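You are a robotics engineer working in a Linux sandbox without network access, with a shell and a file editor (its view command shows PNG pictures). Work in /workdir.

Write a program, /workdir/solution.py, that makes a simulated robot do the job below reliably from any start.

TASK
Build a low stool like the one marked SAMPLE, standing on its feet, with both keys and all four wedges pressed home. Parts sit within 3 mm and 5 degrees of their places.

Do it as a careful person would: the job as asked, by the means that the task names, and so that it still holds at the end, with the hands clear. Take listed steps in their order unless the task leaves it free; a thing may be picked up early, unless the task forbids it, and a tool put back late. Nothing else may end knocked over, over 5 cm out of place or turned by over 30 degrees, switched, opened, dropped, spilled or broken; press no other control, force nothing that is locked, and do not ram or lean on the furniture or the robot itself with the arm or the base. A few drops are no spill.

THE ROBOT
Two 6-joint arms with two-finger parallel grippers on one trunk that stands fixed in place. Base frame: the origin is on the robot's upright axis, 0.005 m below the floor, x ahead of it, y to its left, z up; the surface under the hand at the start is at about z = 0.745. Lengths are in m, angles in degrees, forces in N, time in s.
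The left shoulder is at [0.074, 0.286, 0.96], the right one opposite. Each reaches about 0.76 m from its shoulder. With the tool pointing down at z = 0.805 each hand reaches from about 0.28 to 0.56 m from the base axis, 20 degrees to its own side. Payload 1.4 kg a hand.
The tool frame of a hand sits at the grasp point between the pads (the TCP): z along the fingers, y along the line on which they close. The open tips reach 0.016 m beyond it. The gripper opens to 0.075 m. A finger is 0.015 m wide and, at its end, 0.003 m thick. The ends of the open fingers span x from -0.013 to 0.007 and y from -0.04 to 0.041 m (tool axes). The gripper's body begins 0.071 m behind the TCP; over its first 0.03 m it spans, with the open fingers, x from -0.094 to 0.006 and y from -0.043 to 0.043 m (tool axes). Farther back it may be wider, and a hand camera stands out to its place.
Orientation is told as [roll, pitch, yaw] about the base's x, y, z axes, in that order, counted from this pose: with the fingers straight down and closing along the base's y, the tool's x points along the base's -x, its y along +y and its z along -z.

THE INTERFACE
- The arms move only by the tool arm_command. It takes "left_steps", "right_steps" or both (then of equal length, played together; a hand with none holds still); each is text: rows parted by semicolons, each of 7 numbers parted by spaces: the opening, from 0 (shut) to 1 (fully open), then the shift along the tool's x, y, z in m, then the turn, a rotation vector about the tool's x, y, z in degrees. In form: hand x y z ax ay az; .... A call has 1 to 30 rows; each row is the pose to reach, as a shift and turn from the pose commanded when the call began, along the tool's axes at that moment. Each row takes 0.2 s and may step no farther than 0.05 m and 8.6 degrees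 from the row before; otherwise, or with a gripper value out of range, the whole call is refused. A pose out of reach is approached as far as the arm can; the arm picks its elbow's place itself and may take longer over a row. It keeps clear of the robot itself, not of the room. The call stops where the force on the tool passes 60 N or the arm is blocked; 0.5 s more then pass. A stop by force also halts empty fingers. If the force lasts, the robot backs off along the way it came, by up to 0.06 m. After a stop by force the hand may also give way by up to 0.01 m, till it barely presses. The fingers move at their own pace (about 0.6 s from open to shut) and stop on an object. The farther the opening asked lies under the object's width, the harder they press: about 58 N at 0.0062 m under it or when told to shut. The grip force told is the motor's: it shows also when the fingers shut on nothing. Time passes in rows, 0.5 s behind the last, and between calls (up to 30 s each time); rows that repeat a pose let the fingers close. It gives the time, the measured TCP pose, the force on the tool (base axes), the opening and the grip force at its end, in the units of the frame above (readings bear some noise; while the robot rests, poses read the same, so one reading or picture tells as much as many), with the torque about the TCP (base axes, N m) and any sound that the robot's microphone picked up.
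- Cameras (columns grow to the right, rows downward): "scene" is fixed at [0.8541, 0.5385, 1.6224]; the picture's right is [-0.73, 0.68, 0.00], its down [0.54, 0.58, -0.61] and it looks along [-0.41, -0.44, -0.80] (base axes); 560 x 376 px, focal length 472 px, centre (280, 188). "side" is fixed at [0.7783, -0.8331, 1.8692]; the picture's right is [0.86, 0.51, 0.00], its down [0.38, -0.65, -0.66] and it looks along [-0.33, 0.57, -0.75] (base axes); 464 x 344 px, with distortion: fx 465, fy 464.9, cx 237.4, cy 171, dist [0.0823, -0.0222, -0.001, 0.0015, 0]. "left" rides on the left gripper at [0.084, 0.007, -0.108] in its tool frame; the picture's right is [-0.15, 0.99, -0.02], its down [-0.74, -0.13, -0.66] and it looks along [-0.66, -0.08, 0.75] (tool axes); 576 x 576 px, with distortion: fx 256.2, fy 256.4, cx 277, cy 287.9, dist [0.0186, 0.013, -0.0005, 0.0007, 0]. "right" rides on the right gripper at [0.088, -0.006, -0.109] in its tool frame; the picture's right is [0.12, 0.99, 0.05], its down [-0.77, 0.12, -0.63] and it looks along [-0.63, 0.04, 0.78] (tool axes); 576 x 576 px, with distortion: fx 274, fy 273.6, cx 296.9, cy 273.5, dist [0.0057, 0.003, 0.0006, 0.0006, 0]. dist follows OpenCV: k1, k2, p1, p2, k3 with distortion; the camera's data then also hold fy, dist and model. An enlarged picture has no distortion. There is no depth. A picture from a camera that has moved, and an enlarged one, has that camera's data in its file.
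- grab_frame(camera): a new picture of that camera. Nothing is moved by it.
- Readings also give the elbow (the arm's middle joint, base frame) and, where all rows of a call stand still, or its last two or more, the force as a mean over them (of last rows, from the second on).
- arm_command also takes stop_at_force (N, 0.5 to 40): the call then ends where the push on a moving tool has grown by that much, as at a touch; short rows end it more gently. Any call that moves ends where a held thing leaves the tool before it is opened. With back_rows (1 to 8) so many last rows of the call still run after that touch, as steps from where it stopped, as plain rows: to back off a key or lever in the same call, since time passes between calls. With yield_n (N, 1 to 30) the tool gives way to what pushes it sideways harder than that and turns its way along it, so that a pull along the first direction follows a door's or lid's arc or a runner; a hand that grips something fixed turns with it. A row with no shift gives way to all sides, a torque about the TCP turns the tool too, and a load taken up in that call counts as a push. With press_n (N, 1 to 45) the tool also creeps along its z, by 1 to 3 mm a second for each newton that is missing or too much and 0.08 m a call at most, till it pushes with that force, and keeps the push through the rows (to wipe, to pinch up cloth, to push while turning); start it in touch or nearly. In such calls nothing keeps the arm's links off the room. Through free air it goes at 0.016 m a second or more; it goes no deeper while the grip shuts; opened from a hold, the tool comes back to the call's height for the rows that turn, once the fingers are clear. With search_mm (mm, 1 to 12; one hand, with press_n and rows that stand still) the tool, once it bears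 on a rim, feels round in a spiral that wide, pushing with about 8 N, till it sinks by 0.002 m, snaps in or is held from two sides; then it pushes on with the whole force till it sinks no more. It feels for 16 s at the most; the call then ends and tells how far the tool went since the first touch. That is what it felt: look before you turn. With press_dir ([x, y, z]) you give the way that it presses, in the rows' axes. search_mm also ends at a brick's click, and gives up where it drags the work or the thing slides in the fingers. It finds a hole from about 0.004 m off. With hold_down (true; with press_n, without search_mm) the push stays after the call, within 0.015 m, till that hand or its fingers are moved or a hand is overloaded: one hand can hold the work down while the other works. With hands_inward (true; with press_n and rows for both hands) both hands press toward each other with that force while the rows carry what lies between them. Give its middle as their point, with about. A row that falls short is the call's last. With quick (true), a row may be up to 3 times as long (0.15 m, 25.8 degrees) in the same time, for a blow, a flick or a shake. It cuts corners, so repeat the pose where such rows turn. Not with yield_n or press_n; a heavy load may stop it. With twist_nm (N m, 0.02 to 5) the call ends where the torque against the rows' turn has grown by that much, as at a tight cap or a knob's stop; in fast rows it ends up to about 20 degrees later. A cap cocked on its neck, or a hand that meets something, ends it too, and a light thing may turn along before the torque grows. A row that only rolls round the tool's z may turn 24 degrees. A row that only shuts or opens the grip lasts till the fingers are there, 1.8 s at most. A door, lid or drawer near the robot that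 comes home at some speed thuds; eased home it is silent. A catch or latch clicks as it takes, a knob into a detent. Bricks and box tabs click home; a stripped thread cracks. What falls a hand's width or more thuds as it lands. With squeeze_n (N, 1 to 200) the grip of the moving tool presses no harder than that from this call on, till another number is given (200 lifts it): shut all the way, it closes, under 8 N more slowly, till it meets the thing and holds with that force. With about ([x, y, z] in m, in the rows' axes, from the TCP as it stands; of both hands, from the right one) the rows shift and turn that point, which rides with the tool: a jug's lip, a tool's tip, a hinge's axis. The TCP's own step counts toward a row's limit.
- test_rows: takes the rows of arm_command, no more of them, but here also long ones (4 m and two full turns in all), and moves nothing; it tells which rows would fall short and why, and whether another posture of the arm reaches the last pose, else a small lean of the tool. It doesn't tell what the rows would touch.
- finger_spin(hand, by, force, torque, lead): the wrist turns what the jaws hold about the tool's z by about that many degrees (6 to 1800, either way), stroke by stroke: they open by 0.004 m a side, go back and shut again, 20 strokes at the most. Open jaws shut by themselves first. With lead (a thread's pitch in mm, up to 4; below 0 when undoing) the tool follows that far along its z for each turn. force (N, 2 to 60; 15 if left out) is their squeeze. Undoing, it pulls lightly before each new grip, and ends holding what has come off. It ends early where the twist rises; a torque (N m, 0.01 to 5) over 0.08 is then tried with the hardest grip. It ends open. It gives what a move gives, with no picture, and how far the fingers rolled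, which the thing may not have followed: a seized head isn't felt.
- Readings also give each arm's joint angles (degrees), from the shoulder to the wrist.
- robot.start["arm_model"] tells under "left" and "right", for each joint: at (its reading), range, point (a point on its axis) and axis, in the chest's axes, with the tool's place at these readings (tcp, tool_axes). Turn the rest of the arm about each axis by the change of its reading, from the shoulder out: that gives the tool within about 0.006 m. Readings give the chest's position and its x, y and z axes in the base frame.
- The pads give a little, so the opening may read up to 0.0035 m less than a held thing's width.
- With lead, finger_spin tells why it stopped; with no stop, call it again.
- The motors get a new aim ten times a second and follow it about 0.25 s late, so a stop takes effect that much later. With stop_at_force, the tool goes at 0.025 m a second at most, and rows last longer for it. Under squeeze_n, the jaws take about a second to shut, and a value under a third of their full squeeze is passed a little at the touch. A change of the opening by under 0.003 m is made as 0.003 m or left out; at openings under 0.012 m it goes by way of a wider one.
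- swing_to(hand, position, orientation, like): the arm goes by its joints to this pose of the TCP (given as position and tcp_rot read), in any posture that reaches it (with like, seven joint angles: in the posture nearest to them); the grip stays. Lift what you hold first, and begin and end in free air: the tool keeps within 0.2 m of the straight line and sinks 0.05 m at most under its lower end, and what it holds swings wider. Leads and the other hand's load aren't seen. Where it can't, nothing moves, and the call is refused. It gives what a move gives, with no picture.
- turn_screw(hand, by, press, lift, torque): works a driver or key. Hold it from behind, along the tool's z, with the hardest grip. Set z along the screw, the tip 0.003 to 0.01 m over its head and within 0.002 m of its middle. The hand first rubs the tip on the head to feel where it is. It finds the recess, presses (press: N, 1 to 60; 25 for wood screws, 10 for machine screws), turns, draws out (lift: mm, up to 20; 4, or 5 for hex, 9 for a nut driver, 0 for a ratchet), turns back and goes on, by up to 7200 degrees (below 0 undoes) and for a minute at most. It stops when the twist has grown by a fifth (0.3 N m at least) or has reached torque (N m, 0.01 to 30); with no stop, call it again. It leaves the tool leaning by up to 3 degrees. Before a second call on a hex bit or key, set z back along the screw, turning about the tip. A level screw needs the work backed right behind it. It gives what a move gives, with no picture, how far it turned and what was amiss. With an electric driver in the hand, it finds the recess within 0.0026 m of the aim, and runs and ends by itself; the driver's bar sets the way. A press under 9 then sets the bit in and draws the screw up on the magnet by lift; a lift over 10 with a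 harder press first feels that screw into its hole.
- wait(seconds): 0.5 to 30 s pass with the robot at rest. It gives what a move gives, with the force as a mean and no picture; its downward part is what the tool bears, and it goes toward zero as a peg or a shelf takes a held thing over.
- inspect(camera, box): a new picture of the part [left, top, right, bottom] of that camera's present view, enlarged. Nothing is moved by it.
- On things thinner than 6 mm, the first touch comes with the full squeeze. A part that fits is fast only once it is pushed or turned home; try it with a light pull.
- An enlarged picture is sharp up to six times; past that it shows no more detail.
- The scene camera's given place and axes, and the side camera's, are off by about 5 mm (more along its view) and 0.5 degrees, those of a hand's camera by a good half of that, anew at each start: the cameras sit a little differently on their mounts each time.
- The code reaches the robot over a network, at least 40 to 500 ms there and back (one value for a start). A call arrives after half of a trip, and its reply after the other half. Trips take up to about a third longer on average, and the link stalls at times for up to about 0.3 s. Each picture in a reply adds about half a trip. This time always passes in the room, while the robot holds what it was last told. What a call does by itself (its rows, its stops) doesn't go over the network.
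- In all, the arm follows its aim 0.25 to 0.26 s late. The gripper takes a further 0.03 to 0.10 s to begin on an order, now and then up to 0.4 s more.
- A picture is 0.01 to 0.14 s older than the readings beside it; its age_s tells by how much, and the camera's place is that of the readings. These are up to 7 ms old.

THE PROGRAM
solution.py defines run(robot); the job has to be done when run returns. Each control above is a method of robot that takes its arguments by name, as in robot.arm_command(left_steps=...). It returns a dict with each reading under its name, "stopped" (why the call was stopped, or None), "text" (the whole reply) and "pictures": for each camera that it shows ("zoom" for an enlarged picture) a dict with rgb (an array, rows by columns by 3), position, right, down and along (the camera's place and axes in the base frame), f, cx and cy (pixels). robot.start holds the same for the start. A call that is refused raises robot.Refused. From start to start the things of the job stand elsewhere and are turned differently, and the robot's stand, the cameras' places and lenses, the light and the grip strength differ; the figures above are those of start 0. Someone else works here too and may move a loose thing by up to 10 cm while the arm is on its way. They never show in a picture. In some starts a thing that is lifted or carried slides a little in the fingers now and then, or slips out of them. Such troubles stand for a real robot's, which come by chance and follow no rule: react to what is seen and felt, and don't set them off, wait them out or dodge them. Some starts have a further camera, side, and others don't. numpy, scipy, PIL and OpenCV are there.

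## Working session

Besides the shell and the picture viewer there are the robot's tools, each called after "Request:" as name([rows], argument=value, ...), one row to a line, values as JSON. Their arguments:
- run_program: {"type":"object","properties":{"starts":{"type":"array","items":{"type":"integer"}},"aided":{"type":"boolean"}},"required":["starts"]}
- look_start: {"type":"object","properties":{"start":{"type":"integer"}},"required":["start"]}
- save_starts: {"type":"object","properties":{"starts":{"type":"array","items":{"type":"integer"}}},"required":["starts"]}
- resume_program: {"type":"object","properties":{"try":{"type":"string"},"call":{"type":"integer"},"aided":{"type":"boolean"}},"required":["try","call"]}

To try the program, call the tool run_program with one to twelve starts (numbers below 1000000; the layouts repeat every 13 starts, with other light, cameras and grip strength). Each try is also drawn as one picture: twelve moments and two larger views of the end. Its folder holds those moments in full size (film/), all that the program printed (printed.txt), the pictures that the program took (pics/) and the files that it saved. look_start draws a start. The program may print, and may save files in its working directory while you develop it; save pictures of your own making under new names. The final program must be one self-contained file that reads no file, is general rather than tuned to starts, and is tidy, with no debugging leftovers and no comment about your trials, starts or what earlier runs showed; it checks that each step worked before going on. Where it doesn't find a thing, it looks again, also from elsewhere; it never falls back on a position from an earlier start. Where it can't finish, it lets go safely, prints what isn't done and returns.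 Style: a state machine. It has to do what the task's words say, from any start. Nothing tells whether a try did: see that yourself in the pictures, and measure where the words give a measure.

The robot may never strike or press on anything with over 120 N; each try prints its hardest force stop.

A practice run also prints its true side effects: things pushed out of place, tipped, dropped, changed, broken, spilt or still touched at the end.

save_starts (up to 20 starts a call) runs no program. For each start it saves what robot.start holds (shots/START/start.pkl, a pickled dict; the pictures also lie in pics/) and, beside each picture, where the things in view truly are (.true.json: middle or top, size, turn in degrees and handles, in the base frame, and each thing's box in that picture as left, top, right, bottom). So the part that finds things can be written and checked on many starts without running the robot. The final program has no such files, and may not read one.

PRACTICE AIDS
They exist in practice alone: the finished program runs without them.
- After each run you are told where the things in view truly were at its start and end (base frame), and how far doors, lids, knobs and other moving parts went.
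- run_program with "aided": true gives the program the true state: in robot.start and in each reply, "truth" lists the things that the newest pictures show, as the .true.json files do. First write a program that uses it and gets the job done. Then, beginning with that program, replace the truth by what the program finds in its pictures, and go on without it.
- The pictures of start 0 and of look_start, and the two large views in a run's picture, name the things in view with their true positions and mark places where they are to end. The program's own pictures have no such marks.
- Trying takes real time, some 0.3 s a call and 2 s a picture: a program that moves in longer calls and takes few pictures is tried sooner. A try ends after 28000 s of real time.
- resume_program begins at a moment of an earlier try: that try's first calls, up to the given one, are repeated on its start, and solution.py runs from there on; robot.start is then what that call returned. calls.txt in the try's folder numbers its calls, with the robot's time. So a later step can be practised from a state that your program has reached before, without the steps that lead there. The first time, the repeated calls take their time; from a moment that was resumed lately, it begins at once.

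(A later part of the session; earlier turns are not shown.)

Request:
run_program(starts=[89,90,91,92,93,94,95,96,97,98,99,100], aided=false)

```text
start 89: the program ran to its end; ended at 1506 s after 921 calls; force stops 0; side effects: none; picture: runs/092_start89/film.png
truly, at the start (base frame, m): stool stretcher middle [0.477, -0.21, 0.766], turned 86.0 degrees; stool end middle [0.511, -0.432, 0.82], turned -99.0 degrees; stool foot middle [0.599, -0.16, 0.757], turned -30.0 degrees; seat board middle [0.527, 0.081, 0.754], turned -23.0 degrees; tusk key middle [0.377, -0.44, 0.78], turned -99.0 degrees; stool end middle [0.499, -0.508, 0.82], turned -99.0 degrees; stool foot middle [0.63, 0.293, 0.757], turned -147.0 degrees; seat board middle [0.537, 0.191, 0.754], turned -14.0 degrees; tusk key middle [0.368, -0.498, 0.78], turned -99.0 degrees; tenon wedge middle [0.331, -0.387, 0.77], turned -99.0 degrees; tenon wedge middle [0.324, -0.433, 0.77], turned -99.0 degrees; tenon wedge middle [0.317, -0.479, 0.77], turned -99.0 degrees; tenon wedge middle [0.31, -0.525, 0.77], turned -99.0 degrees
truly, at the end (base frame, m): stool stretcher middle [0.397, -0.161, 0.82], turned 81.0 degrees; stool end middle [0.412, -0.071, 0.822], turned -99.0 degrees; stool foot middle [0.411, -0.07, 0.757], turned -99.0 degrees; seat board middle [0.43, -0.166, 0.883], turned -99.0 degrees; tusk key middle [0.414, -0.054, 0.833], turned 81.0 degrees; stool end middle [0.383, -0.252, 0.822], turned 81.0 degrees; stool foot middle [0.383, -0.251, 0.757], turned -99.0 degrees; seat board middle [0.365, -0.156, 0.883], turned -99.0 degrees; tusk key middle [0.381, -0.268, 0.833], turned 81.0 degrees; tenon wedge middle [0.379, -0.066, 0.896], turned -99.0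 degrees; tenon wedge middle [0.444, -0.076, 0.896], turned -99.0 degrees; tenon wedge middle [0.351, -0.247, 0.896], turned -99.0 degrees; tenon wedge middle [0.416, -0.257, 0.896], turned -99.0 degrees
Done: the stool is built.

start 90: the program ran to its end; ended at 814 s after 289 calls; force stops 0; side effects: none; picture: runs/092_start90/film.png
truly, at the start (base frame, m): stool stretcher middle [0.467, -0.015, 0.752], turned -82.0 degrees; stool end middle [0.596, -0.25, 0.806], turned -93.0 degrees; stool foot middle [0.582, 0.079, 0.742], turned 60.0 degrees; seat board middle [0.536, 0.236, 0.739], turned -10.0 degrees; tusk key middle [0.464, -0.273, 0.765], turned -93.0 degrees; stool end middle [0.592, -0.328, 0.806], turned -93.0 degrees; stool foot middle [0.572, 0.483, 0.742], turned -81.0 degrees; seat board middle [0.549, 0.358, 0.739], turned -3.0 degrees; tusk key middle [0.461, -0.331, 0.765], turned -93.0 degrees; tenon wedge middle [0.413, -0.224, 0.756], turned -93.0 degrees; tenon wedge middle [0.411, -0.271, 0.756], turned -93.0 degrees; tenon wedge middle [0.408, -0.317, 0.756], turned -93.0 degrees; tenon wedge middle [0.406, -0.364, 0.756], turned -93.0 degrees
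truly, at the end (base frame, m): stool stretcher middle [0.557, -0.408, 0.752], turned -169.0 degrees; stool end middle [0.596, -0.25, 0.806], turned -93.0 degrees; stool foot middle [0.715, -0.17, 0.742], turned 139.0 degrees; seat board middle [0.536, 0.236, 0.739], turned -10.0 degrees; tusk key middle [0.464, -0.273, 0.765], turned -93.0 degrees; stool end middle [0.592, -0.328, 0.806], turned -93.0 degrees; stool foot middle [0.455, 0.048, 0.742], turned -90.0 degrees; seat board middle [0.549, 0.358, 0.739], turned -3.0 degrees; tusk key middle [0.461, -0.331, 0.765], turned -93.0 degrees; tenon wedge middle [0.413, -0.224, 0.756], turned -93.0 degrees; tenon wedge middle [0.411, -0.271, 0.756], turned -93.0 degrees; tenon wedge middle [0.408, -0.317, 0.756], turned -93.0 degrees; tenon wedge middle [0.406, -0.364, 0.756], turned -93.0 degrees
Setback in clear_site: stopped in row 6 (left hand): the held thing left the tool; the commanded pose is now the measured one
Setback in clear_site: stopped in row 6 (left hand): the held thing left the tool; the commanded pose is now the measured one
Setback in clear_site: stopped in row 6 (left hand): the held thing left the tool; the commanded pose is now the measured one
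Setback in tip_part: the foot isn't where it should be
Setback in tip_part: stopped in row 20 (right hand): the held thing left the tool; the commanded pose is now the measured one
Setback in clear_site: the site can't be cleared
Setback in choose_site: there is no place to build the stool
Setback in choose_site: there is no place to build the stool
Setback in choose_site: there is no place to build the stool
Setback in choose_site: there is no place to build the stool
Setback in choose_site: there is no place to build the stool
Setback in choose_site: there is no place to build the stool
Setback in choose_site: there is no place to build the stool
Setback in choose_site: there is no place to build the stool
Setback in choose_site: there is no place to build the stool
Setback in choose_site: there is no place to build the stool
Setback in choose_site: there is no place to build the stool
Setback in choose_site: there is no place to build the stool
Setback in choose_site: there is no place to build the stool
Not done; not built in: foot, foot, end, stretcher, end, key, key, board, board, wedge, wedge, wedge, wedge.

start 91: the program ran to its end; ended at 1440 s after 904 calls; force stops 0; side effects: none; picture: runs/092_start91/film.png
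truly, at the start (base frame, m): stool stretcher middle [0.498, -0.254, 0.767], turned 179.0 degrees; stool end middle [0.473, -0.36, 0.822], turned -96.0 degrees; stool foot middle [0.365, 0.092, 0.757], turned -158.0 degrees; seat board middle [0.44, -0.083, 0.754], turned 40.0 degrees; tusk key middle [0.34, -0.376, 0.78], turned -96.0 degrees; stool end middle [0.465, -0.439, 0.822], turned -96.0 degrees; stool foot middle [0.546, 0.133, 0.757], turned 173.0 degrees; seat board middle [0.358, 0.399, 0.754], turned 81.0 degrees; tusk key middle [0.334, -0.435, 0.78], turned -96.0 degrees; tenon wedge middle [0.291, -0.324, 0.771], turned -96.0 degrees; tenon wedge middle [0.286, -0.371, 0.771], turned -96.0 degrees; tenon wedge middle [0.281, -0.418, 0.771], turned -96.0 degrees; tenon wedge middle [0.276, -0.466, 0.771], turned -96.0 degrees
truly, at the end (base frame, m): stool stretcher middle [0.385, -0.089, 0.822], turned -90.0 degrees; stool end middle [0.385, 0.004, 0.824], turned -90.0 degrees; stool foot middle [0.385, 0.005, 0.757], turned -90.0 degrees; seat board middle [0.419, -0.089, 0.886], turned 90.0 degrees; tusk key middle [0.385, 0.021, 0.835], turned 90.0 degrees; stool end middle [0.385, -0.183, 0.824], turned -90.0 degrees; stool foot middle [0.386, -0.183, 0.757], turned -90.0 degrees; seat board middle [0.352, -0.089, 0.886], turned -90.0 degrees; tusk key middle [0.386, -0.2, 0.835], turned 90.0 degrees; tenon wedge middle [0.352, 0.004, 0.899], turned -90.0 degrees; tenon wedge middle [0.419, 0.004, 0.899], turned 90.0 degrees; tenon wedge middle [0.352, -0.183, 0.899], turned -91.0 degrees; tenon wedge middle [0.419, -0.183, 0.899], turned -90.0 degrees
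Done: the stool is built.

start 92: the program ran to its end; ended at 1159 s after 931 calls; force stops 0; side effects: none; picture: runs/092_start92/film.png
truly, at the start (base frame, m): stool stretcher middle [0.504, -0.264, 0.759], turned -7.0 degrees; stool end middle [0.541, -0.368, 0.812], turned -95.0 degrees; stool foot middle [0.591, -0.017, 0.75], turned 129.0 degrees; seat board middle [0.538, 0.144, 0.747], turned 3.0 degrees; tusk key middle [0.407, -0.385, 0.772], turned -95.0 degrees; stool end middle [0.534, -0.443, 0.812], turned -95.0 degrees; stool foot middle [0.631, 0.421, 0.75], turned 98.0 degrees; seat board middle [0.588, 0.245, 0.747], turned 165.0 degrees; tusk key middle [0.402, -0.441, 0.772], turned -95.0 degrees; tenon wedge middle [0.36, -0.336, 0.763], turned -95.0 degrees; tenon wedge middle [0.356, -0.381, 0.763], turned -95.0 degrees; tenon wedge middle [0.351, -0.426, 0.763], turned -95.0 degrees; tenon wedge middle [0.347, -0.471, 0.763], turned -95.0 degrees
truly, at the end (base frame, m): stool stretcher middle [0.432, -0.114, 0.811], turned 89.0 degrees; stool end middle [0.433, -0.024, 0.814], turned -91.0 degrees; stool foot middle [0.433, -0.023, 0.75], turned 89.0 degrees; seat board middle [0.4, -0.114, 0.873], turned -91.0 degrees; tusk key middle [0.433, -0.008, 0.824], turned 89.0 degrees; stool end middle [0.431, -0.203, 0.814], turned 89.0 degrees; stool foot middle [0.431, -0.203, 0.75], turned 89.0 degrees; seat board middle [0.464, -0.114, 0.873], turned 89.0 degrees; tusk key middle [0.431, -0.219, 0.824], turned -91.0 degrees; tenon wedge middle [0.401, -0.024, 0.886], turned -91.0 degrees; tenon wedge middle [0.465, -0.025, 0.886], turned -90.0 degrees; tenon wedge middle [0.399, -0.203, 0.886],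 turned -91.0 degrees; tenon wedge middle [0.463, -0.204, 0.886], turned -90.0 degrees
Setback in fetch_part: the wedge isn't where it should be
Done: the stool is built.

start 93: the program ran to its end; ended at 1230 s after 934 calls; force stops 0; side effects: none; picture: runs/092_start93/film.png
truly, at the start (base frame, m): stool stretcher middle [0.605, 0.14, 0.758], turned -99.0 degrees; stool end middle [0.622, -0.1, 0.81], turned -83.0 degrees; stool foot middle [0.477, 0.062, 0.748], turned 9.0 degrees; seat board middle [0.53, 0.407, 0.746], turned 35.0 degrees; tusk key middle [0.495, -0.144, 0.771], turned -83.0 degrees; stool end middle [0.631, -0.173, 0.81], turned -83.0 degrees; stool foot middle [0.385, 0.656, 0.748], turned -111.0 degrees; seat board middle [0.493, 0.553, 0.746], turned 12.0 degrees; tusk key middle [0.501, -0.2, 0.771], turned -83.0 degrees; tenon wedge middle [0.439, -0.107, 0.761], turned -83.0 degrees; tenon wedge middle [0.444, -0.152, 0.761], turned -83.0 degrees; tenon wedge middle [0.449, -0.196, 0.761], turned -83.0 degrees; tenon wedge middle [0.455, -0.24, 0.761], turned -83.0 degrees
truly, at the end (base frame, m): stool stretcher middle [0.442, 0.061, 0.809], turned 100.0 degrees; stool end middle [0.426, 0.148, 0.811], turned -80.0 degrees; stool foot middle [0.427, 0.149, 0.748], turned 100.0 degrees; seat board middle [0.411, 0.056, 0.87], turned -80.0 degrees; tusk key middle [0.424, 0.164, 0.821], turned -80.0 degrees; stool end middle [0.457, -0.026, 0.811], turned -80.0 degrees; stool foot middle [0.457, -0.025, 0.748], turned -80.0 degrees; seat board middle [0.473, 0.067, 0.87], turned -80.0 degrees; tusk key middle [0.46, -0.041, 0.822], turned -80.0 degrees; tenon wedge middle [0.395, 0.143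, 0.882], turned -79.0 degrees; tenon wedge middle [0.458, 0.154, 0.882], turned -80.0 degrees; tenon wedge middle [0.426, -0.031, 0.882], turned -81.0 degrees; tenon wedge middle [0.488, -0.02, 0.882], turned -79.0 degrees
Setback in clear_site: stopped in row 6 (left hand): the held thing left the tool; the commanded pose is now the measured one
Done: the stool is built.

start 94: the program ran to its end; ended at 1406 s after 1199 calls; force stops 0; side effects: none; picture: runs/092_start94/film.png
truly, at the start (base frame, m): stool stretcher middle [0.446, 0.048, 0.755], turned -151.0 degrees; stool end middle [0.485, -0.203, 0.808], turned -94.0 degrees; stool foot middle [0.546, 0.198, 0.745], turned -137.0 degrees; seat board middle [0.441, 0.336, 0.743], turned -4.0 degrees; tusk key middle [0.352, -0.224, 0.768], turned -94.0 degrees; stool end middle [0.48, -0.279, 0.808], turned -94.0 degrees; stool foot middle [0.512, 0.515, 0.745], turned 66.0 degrees; seat board middle [0.441, 0.434, 0.743], turned 174.0 degrees; tusk key middle [0.349, -0.281, 0.768], turned -94.0 degrees; tenon wedge middle [0.303, -0.175, 0.759], turned -94.0 degrees; tenon wedge middle [0.3, -0.221, 0.759], turned -94.0 degrees; tenon wedge middle [0.297, -0.267, 0.759], turned -94.0 degrees; tenon wedge middle [0.294, -0.313, 0.759], turned -94.0 degrees
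truly, at the end (base frame, m): stool stretcher middle [0.357, 0.011, 0.808], turned -92.0 degrees; stool end middle [0.36, 0.102, 0.81], turned -92.0 degrees; stool foot middle [0.36, 0.102, 0.745], turned -92.0 degrees; seat board middle [0.325, 0.012, 0.871], turned -91.0 degrees; tusk key middle [0.36, 0.118, 0.819], turned -92.0 degrees; stool end middle [0.354, -0.08, 0.81], turned -92.0 degrees; stool foot middle [0.355, -0.08, 0.745], turned 89.0 degrees; seat board middle [0.389, 0.01, 0.871], turned 88.0 degrees; tusk key middle [0.354, -0.096, 0.821], turned -91.0 degrees; tenon wedge middle [0.327, 0.102, 0.883], turned -92.0 degrees; tenon wedge middle [0.392, 0.1, 0.883], turned -91.0 degrees; tenon wedge middle [0.322, -0.078, 0.883], turned -92.0 degrees; tenon wedge middle [0.387, -0.081, 0.883], turned -92.0 degrees
Setback in start_pin: the stretcher isn't where it should be
Done: the stool is built.

start 95: the program ran to its end; ended at 1324 s after 887 calls; force stops 0; side effects: none; picture: runs/092_start95/film.png
truly, at the start (base frame, m): stool stretcher middle [0.63, 0.028, 0.763], turned -162.0 degrees; stool end middle [0.637, -0.086, 0.816], turned -77.0 degrees; stool foot middle [0.438, 0.346, 0.754], turned 0.0 degrees; seat board middle [0.516, 0.183, 0.751], turned 0.0 degrees; tusk key middle [0.516, -0.144, 0.777], turned -77.0 degrees; stool end middle [0.654, -0.16, 0.816], turned -77.0 degrees; stool foot middle [0.404, 0.596, 0.754], turned -36.0 degrees; seat board middle [0.438, 0.502, 0.751], turned 26.0 degrees; tusk key middle [0.528, -0.199, 0.777], turned -77.0 degrees; tenon wedge middle [0.455, -0.112, 0.767], turned -77.0 degrees; tenon wedge middle [0.465, -0.156, 0.767], turned -77.0 degrees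; tenon wedge middle [0.475, -0.201, 0.767], turned -77.0 degrees; tenon wedge middle [0.485, -0.245, 0.767], turned -77.0 degrees
truly, at the end (base frame, m): stool stretcher middle [0.424, 0.121, 0.816], turned -80.0 degrees; stool end middle [0.409, 0.21, 0.818], turned -80.0 degrees; stool foot middle [0.409, 0.21, 0.754], turned -80.0 degrees; seat board middle [0.456, 0.126, 0.878], turned -80.0 degrees; tusk key middle [0.406, 0.226, 0.829], turned -80.0 degrees; stool end middle [0.439, 0.032, 0.818], turned -80.0 degrees; stool foot middle [0.44, 0.032, 0.754], turned -80.0 degrees; seat board middle [0.393, 0.116, 0.878], turned -80.0 degrees; tusk key middle [0.442, 0.016, 0.828], turned 100.0 degrees; tenon wedge middle [0.378, 0.204, 0.89], turned -80.0 degrees; tenon wedge middle [0.408, 0.027, 0.89], turned -81.0 degrees; tenon wedge middle [0.441, 0.215, 0.89], turned -80.0 degrees; tenon wedge middle [0.471, 0.037, 0.89], turned -80.0 degrees
Done: the stool is built.

start 96: the program ran to its end; ended at 1100 s after 895 calls; force stops 0; side effects: none; picture: runs/092_start96/film.png
truly, at the start (base frame, m): stool stretcher middle [0.44, -0.108, 0.757], turned -17.0 degrees; stool end middle [0.493, -0.332, 0.81], turned -97.0 degrees; stool foot middle [0.463, 0.048, 0.748], turned 77.0 degrees; seat board middle [0.459, 0.22, 0.745], turned -4.0 degrees; tusk key middle [0.359, -0.345, 0.77], turned -97.0 degrees; stool end middle [0.484, -0.406, 0.81], turned -97.0 degrees; stool foot middle [0.369, 0.403, 0.748], turned -16.0 degrees; seat board middle [0.542, 0.289, 0.745], turned -3.0 degrees; tusk key middle [0.352, -0.401, 0.77], turned -97.0 degrees; tenon wedge middle [0.313, -0.295, 0.761], turned -97.0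 degrees; tenon wedge middle [0.307, -0.34, 0.761], turned -97.0 degrees; tenon wedge middle [0.302, -0.384, 0.761], turned -97.0 degrees; tenon wedge middle [0.297, -0.429, 0.761], turned -97.0 degrees
truly, at the end (base frame, m): stool stretcher middle [0.375, -0.11, 0.81], turned 96.0 degrees; stool end middle [0.366, -0.02, 0.812], turned -84.0 degrees; stool foot middle [0.366, -0.02, 0.748], turned 95.0 degrees; seat board middle [0.343, -0.113, 0.871], turned -84.0 degrees; tusk key middle [0.364, -0.005, 0.821], turned -84.0 degrees; stool end middle [0.384, -0.199, 0.812], turned 96.0 degrees; stool foot middle [0.384, -0.198, 0.748], turned -84.0 degrees; seat board middle [0.407, -0.107, 0.871], turned -84.0 degrees; tusk key middle [0.385, -0.215, 0.823], turned 95.0 degrees; tenon wedge middle [0.334, -0.024, 0.884], turned -85.0 degrees; tenon wedge middle [0.398, -0.018, 0.884], turned -85.0 degrees; tenon wedge middle [0.352, -0.202, 0.883], turned -85.0 degrees; tenon wedge middle [0.416, -0.195, 0.883], turned -83.0 degrees
Done: the stool is built.

start 97: the program ran to its end; ended at 793 s after 483 calls; force stops 0; side effects: none; picture: runs/092_start97/film.png
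truly, at the start (base frame, m): stool stretcher middle [0.457, -0.335, 0.76], turned -17.0 degrees; stool end middle [0.434, -0.446, 0.814], turned -102.0 degrees; stool foot middle [0.495, -0.199, 0.75], turned 16.0 degrees; seat board middle [0.472, 0.013, 0.747], turned -7.0 degrees; tusk key middle [0.3, -0.449, 0.773], turned -102.0 degrees; stool end middle [0.419, -0.522, 0.814], turned -102.0 degrees; stool foot middle [0.532, 0.315, 0.75], turned 1.0 degrees; seat board middle [0.57, 0.122, 0.747], turned -11.0 degrees; tusk key middle [0.288, -0.505, 0.773], turned -102.0 degrees; tenon wedge middle [0.257, -0.394, 0.764], turned -102.0 degrees; tenon wedge middle [0.248, -0.439, 0.764], turned -102.0 degrees; tenon wedge middle [0.238, -0.484, 0.764], turned -102.0 degrees; tenon wedge middle [0.229, -0.53, 0.764], turned -102.0 degrees
truly, at the end (base frame, m): stool stretcher middle [0.4, -0.058, 0.79], turned 98.0 degrees; stool end middle [0.388, 0.03, 0.818], turned -82.0 degrees; stool foot middle [0.385, 0.046, 0.754], turned 98.0 degrees; seat board middle [0.476, -0.62, 0.747], turned -11.0 degrees; tusk key middle [0.3, -0.449, 0.773], turned -102.0 degrees; stool end middle [0.456, 0.306, 0.748], turned -45.0 degrees; stool foot middle [0.352, -0.236, 0.75], turned -99.0 degrees; seat board middle [0.57, 0.122, 0.747], turned -11.0 degrees; tusk key middle [0.288, -0.505, 0.773], turned -102.0 degrees; tenon wedge middle [0.257, -0.394, 0.764], turned -102.0 degrees; tenon wedge middle [0.248, -0.439, 0.764], turned -102.0 degrees; tenon wedge middle [0.238, -0.484, 0.764], turned -102.0 degrees; tenon wedge middle [0.229, -0.53, 0.764], turned -102.0 degrees
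Setback in fetch_part: the stretcher isn't where it should be
Setback in set_end: stopped in row 14 (right hand): the held thing left the tool; the commanded pose is now the measured one
Setback in tip_part: the end isn't where it should be
Setback in level_stretcher: a pose is beyond the left arm's reach
Setback in level_stretcher: a pose is beyond the left arm's reach
Setback in level_stretcher: a pose is beyond the left arm's reach
Setback in level_stretcher: a pose is beyond the left arm's reach
Setback in level_stretcher: a pose is beyond the left arm's reach
Setback in level_stretcher: a pose is beyond the left arm's reach
Setback in level_stretcher: a pose is beyond the left arm's reach
Setback in level_stretcher: a pose is beyond the left arm's reach
Setback in level_stretcher: a pose is beyond the left arm's reach
Setback in level_stretcher: a pose is beyond the left arm's reach
Setback in level_stretcher: a pose is beyond the left arm's reach
Setback in level_stretcher: a pose is beyond the left arm's reach
Setback in level_stretcher: a pose is beyond the left arm's reach
Setback in level_stretcher: a pose is beyond the left arm's reach
Setback in letting go: the end isn't where it should be
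Not done; not built in: end, key, key, board, board, wedge, wedge, wedge, wedge; not in its place: foot, end, stretcher.

start 98: the program ran to its end; ended at 1974 s after 1166 calls; force stops 0; side effects: none; picture: runs/092_start98/film.png
truly, at the start (base frame, m): stool stretcher middle [0.419, -0.132, 0.768], turned -80.0 degrees; stool end middle [0.663, -0.306, 0.824], turned -75.0 degrees; stool foot middle [0.592, -0.036, 0.758], turned 42.0 degrees; seat board middle [0.455, 0.182, 0.755], turned 19.0 degrees; tusk key middle [0.544, -0.368, 0.782], turned -75.0 degrees; stool end middle [0.683, -0.382, 0.824], turned -75.0 degrees; stool foot middle [0.325, 0.428, 0.758], turned -53.0 degrees; seat board middle [0.477, 0.288, 0.755], turned 26.0 degrees; tusk key middle [0.56, -0.425, 0.782], turned -75.0 degrees; tenon wedge middle [0.48, -0.336, 0.772], turned -75.0 degrees; tenon wedge middle [0.492, -0.382, 0.772], turned -75.0 degrees; tenon wedge middle [0.504, -0.429, 0.772], turned -75.0 degrees; tenon wedge middle [0.516, -0.475, 0.772], turned -75.0 degrees
truly, at the end (base frame, m): stool stretcher middle [0.459, -0.09, 0.823], turned -70.0 degrees; stool end middle [0.426, -0.002, 0.826], turned -70.0 degrees; stool foot middle [0.491, -0.179, 0.758], turned 110.0 degrees; seat board middle [0.491, -0.079, 0.888], turned -70.0 degrees; tusk key middle [0.421, 0.014, 0.837], turned 110.0 degrees; stool end middle [0.491, -0.179, 0.826], turned -70.0 degrees; stool foot middle [0.426, -0.001, 0.758], turned -70.0 degrees; seat board middle [0.427, -0.102, 0.888], turned -70.0 degrees; tusk key middle [0.498, -0.195, 0.841], turned -70.0 degrees; tenon wedge middle [0.395, -0.014, 0.901], turned -70.0 degrees; tenon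 wedge middle [0.458, 0.009, 0.901], turned -70.0 degrees; tenon wedge middle [0.46, -0.19, 0.901], turned -70.0 degrees; tenon wedge middle [0.523, -0.167, 0.901], turned -70.0 degrees
Setback in clear_site: the foot isn't where it should be
Setback in fetch_part: stopped in row 6 (right hand): the held thing left the tool; the commanded pose is now the measured one
Setback in set_end: the end isn't where it should be
Setback in set_end: no free way for the right arm
Setback in set_end: no free way for the right arm
Setback in fetch_part: stopped in row 6 (left hand): the held thing left the tool; the commanded pose is now the measured one
Setback in fetch_part: stopped in row 5 (left hand): the held thing left the tool; the commanded pose is now the measured one
Done: the stool is built.

start 99: the program ran to its end; ended at 1408 s after 1003 calls; force stops 0; side effects: none; picture: runs/092_start99/film.png
truly, at the start (base frame, m): stool stretcher middle [0.503, 0.099, 0.756], turned 1.0 degrees; stool end middle [0.613, -0.252, 0.808], turned -86.0 degrees; stool foot middle [0.543, -0.023, 0.747], turned -147.0 degrees; seat board middle [0.621, 0.527, 0.744], turned -153.0 degrees; tusk key middle [0.484, -0.29, 0.769], turned -86.0 degrees; stool end middle [0.618, -0.327, 0.808], turned -86.0 degrees; stool foot middle [0.437, 0.168, 0.747], turned 99.0 degrees; seat board middle [0.496, 0.314, 0.744], turned -145.0 degrees; tusk key middle [0.488, -0.346, 0.769], turned -86.0 degrees; tenon wedge middle [0.429, -0.25, 0.76], turned -86.0 degrees; tenon wedge middle [0.432, -0.295, 0.76], turned -86.0 degrees; tenon wedge middle [0.435, -0.339, 0.76], turned -86.0 degrees; tenon wedge middle [0.439, -0.384, 0.76], turned -86.0 degrees
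truly, at the end (base frame, m): stool stretcher middle [0.442, -0.029, 0.808], turned 89.0 degrees; stool end middle [0.443, 0.06, 0.81], turned -91.0 degrees; stool foot middle [0.444, 0.061, 0.747], turned -91.0 degrees; seat board middle [0.473, -0.029, 0.869], turned 89.0 degrees; tusk key middle [0.443, 0.076, 0.821], turned -91.0 degrees; stool end middle [0.44, -0.118, 0.81], turned -91.0 degrees; stool foot middle [0.44, -0.118, 0.747], turned 89.0 degrees; seat board middle [0.41, -0.028, 0.869], turned 89.0 degrees; tusk key middle [0.44, -0.133, 0.821], turned 89.0 degrees; tenon wedge middle [0.411, 0.06, 0.882], turned -91.0 degrees; tenon wedge middle [0.475, 0.059, 0.882], turned -91.0 degrees; tenon wedge middle [0.408, -0.117, 0.881], turned -91.0 degrees; tenon wedge middle [0.472, -0.118, 0.881], turned -91.0 degrees
Done: the stool is built.

start 100: the program ran to its end; ended at 1349 s after 978 calls; force stops 0; side effects: none; picture: runs/092_start100/film.png
truly, at the start (base frame, m): stool stretcher middle [0.499, -0.057, 0.756], turned 94.0 degrees; stool end middle [0.617, -0.261, 0.808], turned -86.0 degrees; stool foot middle [0.632, 0.052, 0.746], turned -91.0 degrees; seat board middle [0.513, 0.24, 0.743], turned 12.0 degrees; tusk key middle [0.488, -0.298, 0.769], turned -86.0 degrees; stool end middle [0.622, -0.336, 0.808], turned -86.0 degrees; stool foot middle [0.519, 0.443, 0.746], turned -89.0 degrees; seat board middle [0.504, 0.338, 0.743], turned 0.0 degrees; tusk key middle [0.492, -0.355, 0.769], turned -86.0 degrees; tenon wedge middle [0.433, -0.258, 0.759], turned -86.0 degrees; tenon wedge middle [0.436, -0.303, 0.759], turned -86.0 degrees; tenon wedge middle [0.439, -0.348, 0.759], turned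 -86.0 degrees; tenon wedge middle [0.442, -0.393, 0.759], turned -86.0 degrees
truly, at the end (base frame, m): stool stretcher middle [0.453, -0.043, 0.808], turned 87.0 degrees; stool end middle [0.458, 0.047, 0.81], turned -92.0 degrees; stool foot middle [0.447, -0.132, 0.746], turned -92.0 degrees; seat board middle [0.485, -0.044, 0.869], turned -93.0 degrees; tusk key middle [0.459, 0.062, 0.821], turned -93.0 degrees; stool end middle [0.447, -0.132, 0.81], turned -93.0 degrees; stool foot middle [0.459, 0.047, 0.746], turned -92.0 degrees; seat board middle [0.421, -0.041, 0.869], turned -93.0 degrees; tusk key middle [0.447, -0.148, 0.821], turned 87.0 degrees; tenon wedge middle [0.426, 0.048, 0.882], turned -93.0 degrees; tenon wedge middle [0.49, 0.045, 0.882], turned -92.0 degrees; tenon wedge middle [0.416, -0.13, 0.882], turned -93.0 degrees; tenon wedge middle [0.479, -0.133, 0.882], turned -92.0 degrees
Setback in clear_site: stopped in row 5 (left hand): the held thing left the tool; the commanded pose is now the measured one
Done: the stool is built.
```

```bash
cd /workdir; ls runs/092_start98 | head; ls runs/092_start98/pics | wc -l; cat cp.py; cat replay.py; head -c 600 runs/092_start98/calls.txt
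```

```text
calls.txt
film
film.png
pics
printed.txt
solution.py
1178
"""cp.py RUN call call ... -> m.png (raw pictures by call number)"""
import cv2,numpy as np,glob,sys
run=sys.argv[1]
calls=[int(l.split()[0]) for l in open('runs/%s/calls.txt'%run) if 'grab_frame' in l or 'inspect' in l]
files=sorted((f for f in glob.glob('runs/%s/pics/*.png'%run) if '/000_' not in f),key=lambda f:int(f.split('/')[-1].split('_')[0]))
ims=[]
for c in sys.argv[2:]:
    f=files[calls.index(int(c))]; im=cv2.imread(f); im=cv2.resize(im,(480,int(480*im.shape[0]/im.shape[1]))); im=np.pad(im,((0,max(0,480-im.shape[0])),(0,0),(0,0)))[:480].copy()
    cv2.putText(im,c+' '+f.split('/')[-1],(5,20),0,0.6,(0,255,255),2); ims.append(im)
while len(ims)%3: ims.append(0*ims[0])
cv2.imwrite('m.png',np.vstack([np.hstack(ims[i:i+3]) for i in range(0,len(ims),3)]))
"""replay.py RUN state_call look...: refit stored looks from a state"""
import sys,re,json,glob,numpy as np,time,off
from PIL import Image
def pics(run,call,count):
    out=[]
    calls=[int(l.split()[0]) for l in open('runs/%s/calls.txt'%run) if 'grab_frame' in l or 'inspect' in l]
    files=sorted((f for f in glob.glob('runs/%s/pics/*.json'%run) if '/000_' not in f),key=lambda f:int(f.split('/')[-1].split('_')[0]))
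    for c in range(call-count+1,call+1):
        f=[files[calls.index(c)]]
        d=json.load(open(f[0])); d['rgb']=np.array(Image.open(f[0][:-4]+'png').convert('RGB')); out.append(d)
    return out
def views_of(g,run,look):
    job=g['job']; l=[l for l in open('runs/%s/log.txt'%run) if l.startswith('  look %d '%look)][0]
    m=re.match(r'  look \d+ \[(\d+)\] (\w+)',l); print(l.strip()[:200])
    vs=[]
    for c,d in zip(m[2],pics(run,int(m[1]),len(m[2]))):
        name=dict(L='left',R='right',c='scene',s='side')[c]
        if name in job.rig.arms: job.rig.arms[name].sense_picture(d)
        vs.append(g['View'](d,job.rig.cameras[name]))
    return vs
if __name__=='__main__':
    run=sys.argv[1]; g=off.env('runs/%s/state_%03d.pkl'%(run,int(sys.argv[2]))); job=g['job']
    import os; os.makedirs('runs/x',exist_ok=True)
    for look in map(int,sys.argv[3:]):
        vs=views_of(g,run,look); arm=job.carrier(); T0=arm.load.T
        job.hands.unsettle(arm.load,0.4); g['DEBUG'].n=look
        t=time.time(); os.chdir('runs/x'); job.hands.compare(vs,[arm.load]); os.chdir('../..')
        D=g['inv'](T0)@arm.load.T; print('    change',D[:3,3]*1000,np.degrees(g['rotvec'](D)),'%.1fs'%(time.time()-t))
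1 2.8 s arm_command
2 5.1 s arm_command
3 5.5 s grab_frame
4 6.1 s grab_frame
5 6.7 s grab_frame
6 7.2 s grab_frame
7 14.8 s arm_command
8 15.2 s grab_frame
9 19.9 s arm_command
10 20.3 s grab_frame
11 24.5 s arm_command
12 24.9 s grab_frame
13 30.8 s arm_command
14 31.2 s grab_frame
15 35.3 s arm_command
16 35.7 s grab_frame
17 39.7 s arm_command
18 42.3 s arm_command
19 42.7 s grab_frame
20 47.4 s arm_command
21 47.8 s grab_frame
22 52.0 s arm_command
23 52.4 s grab_frame
24 58.3 s arm_command
25 58.7 s grab_frame
26 62.7 s arm_command
27 63.1 s grab_frame
28 67.1 s arm_command
29 67.5 s gra
```

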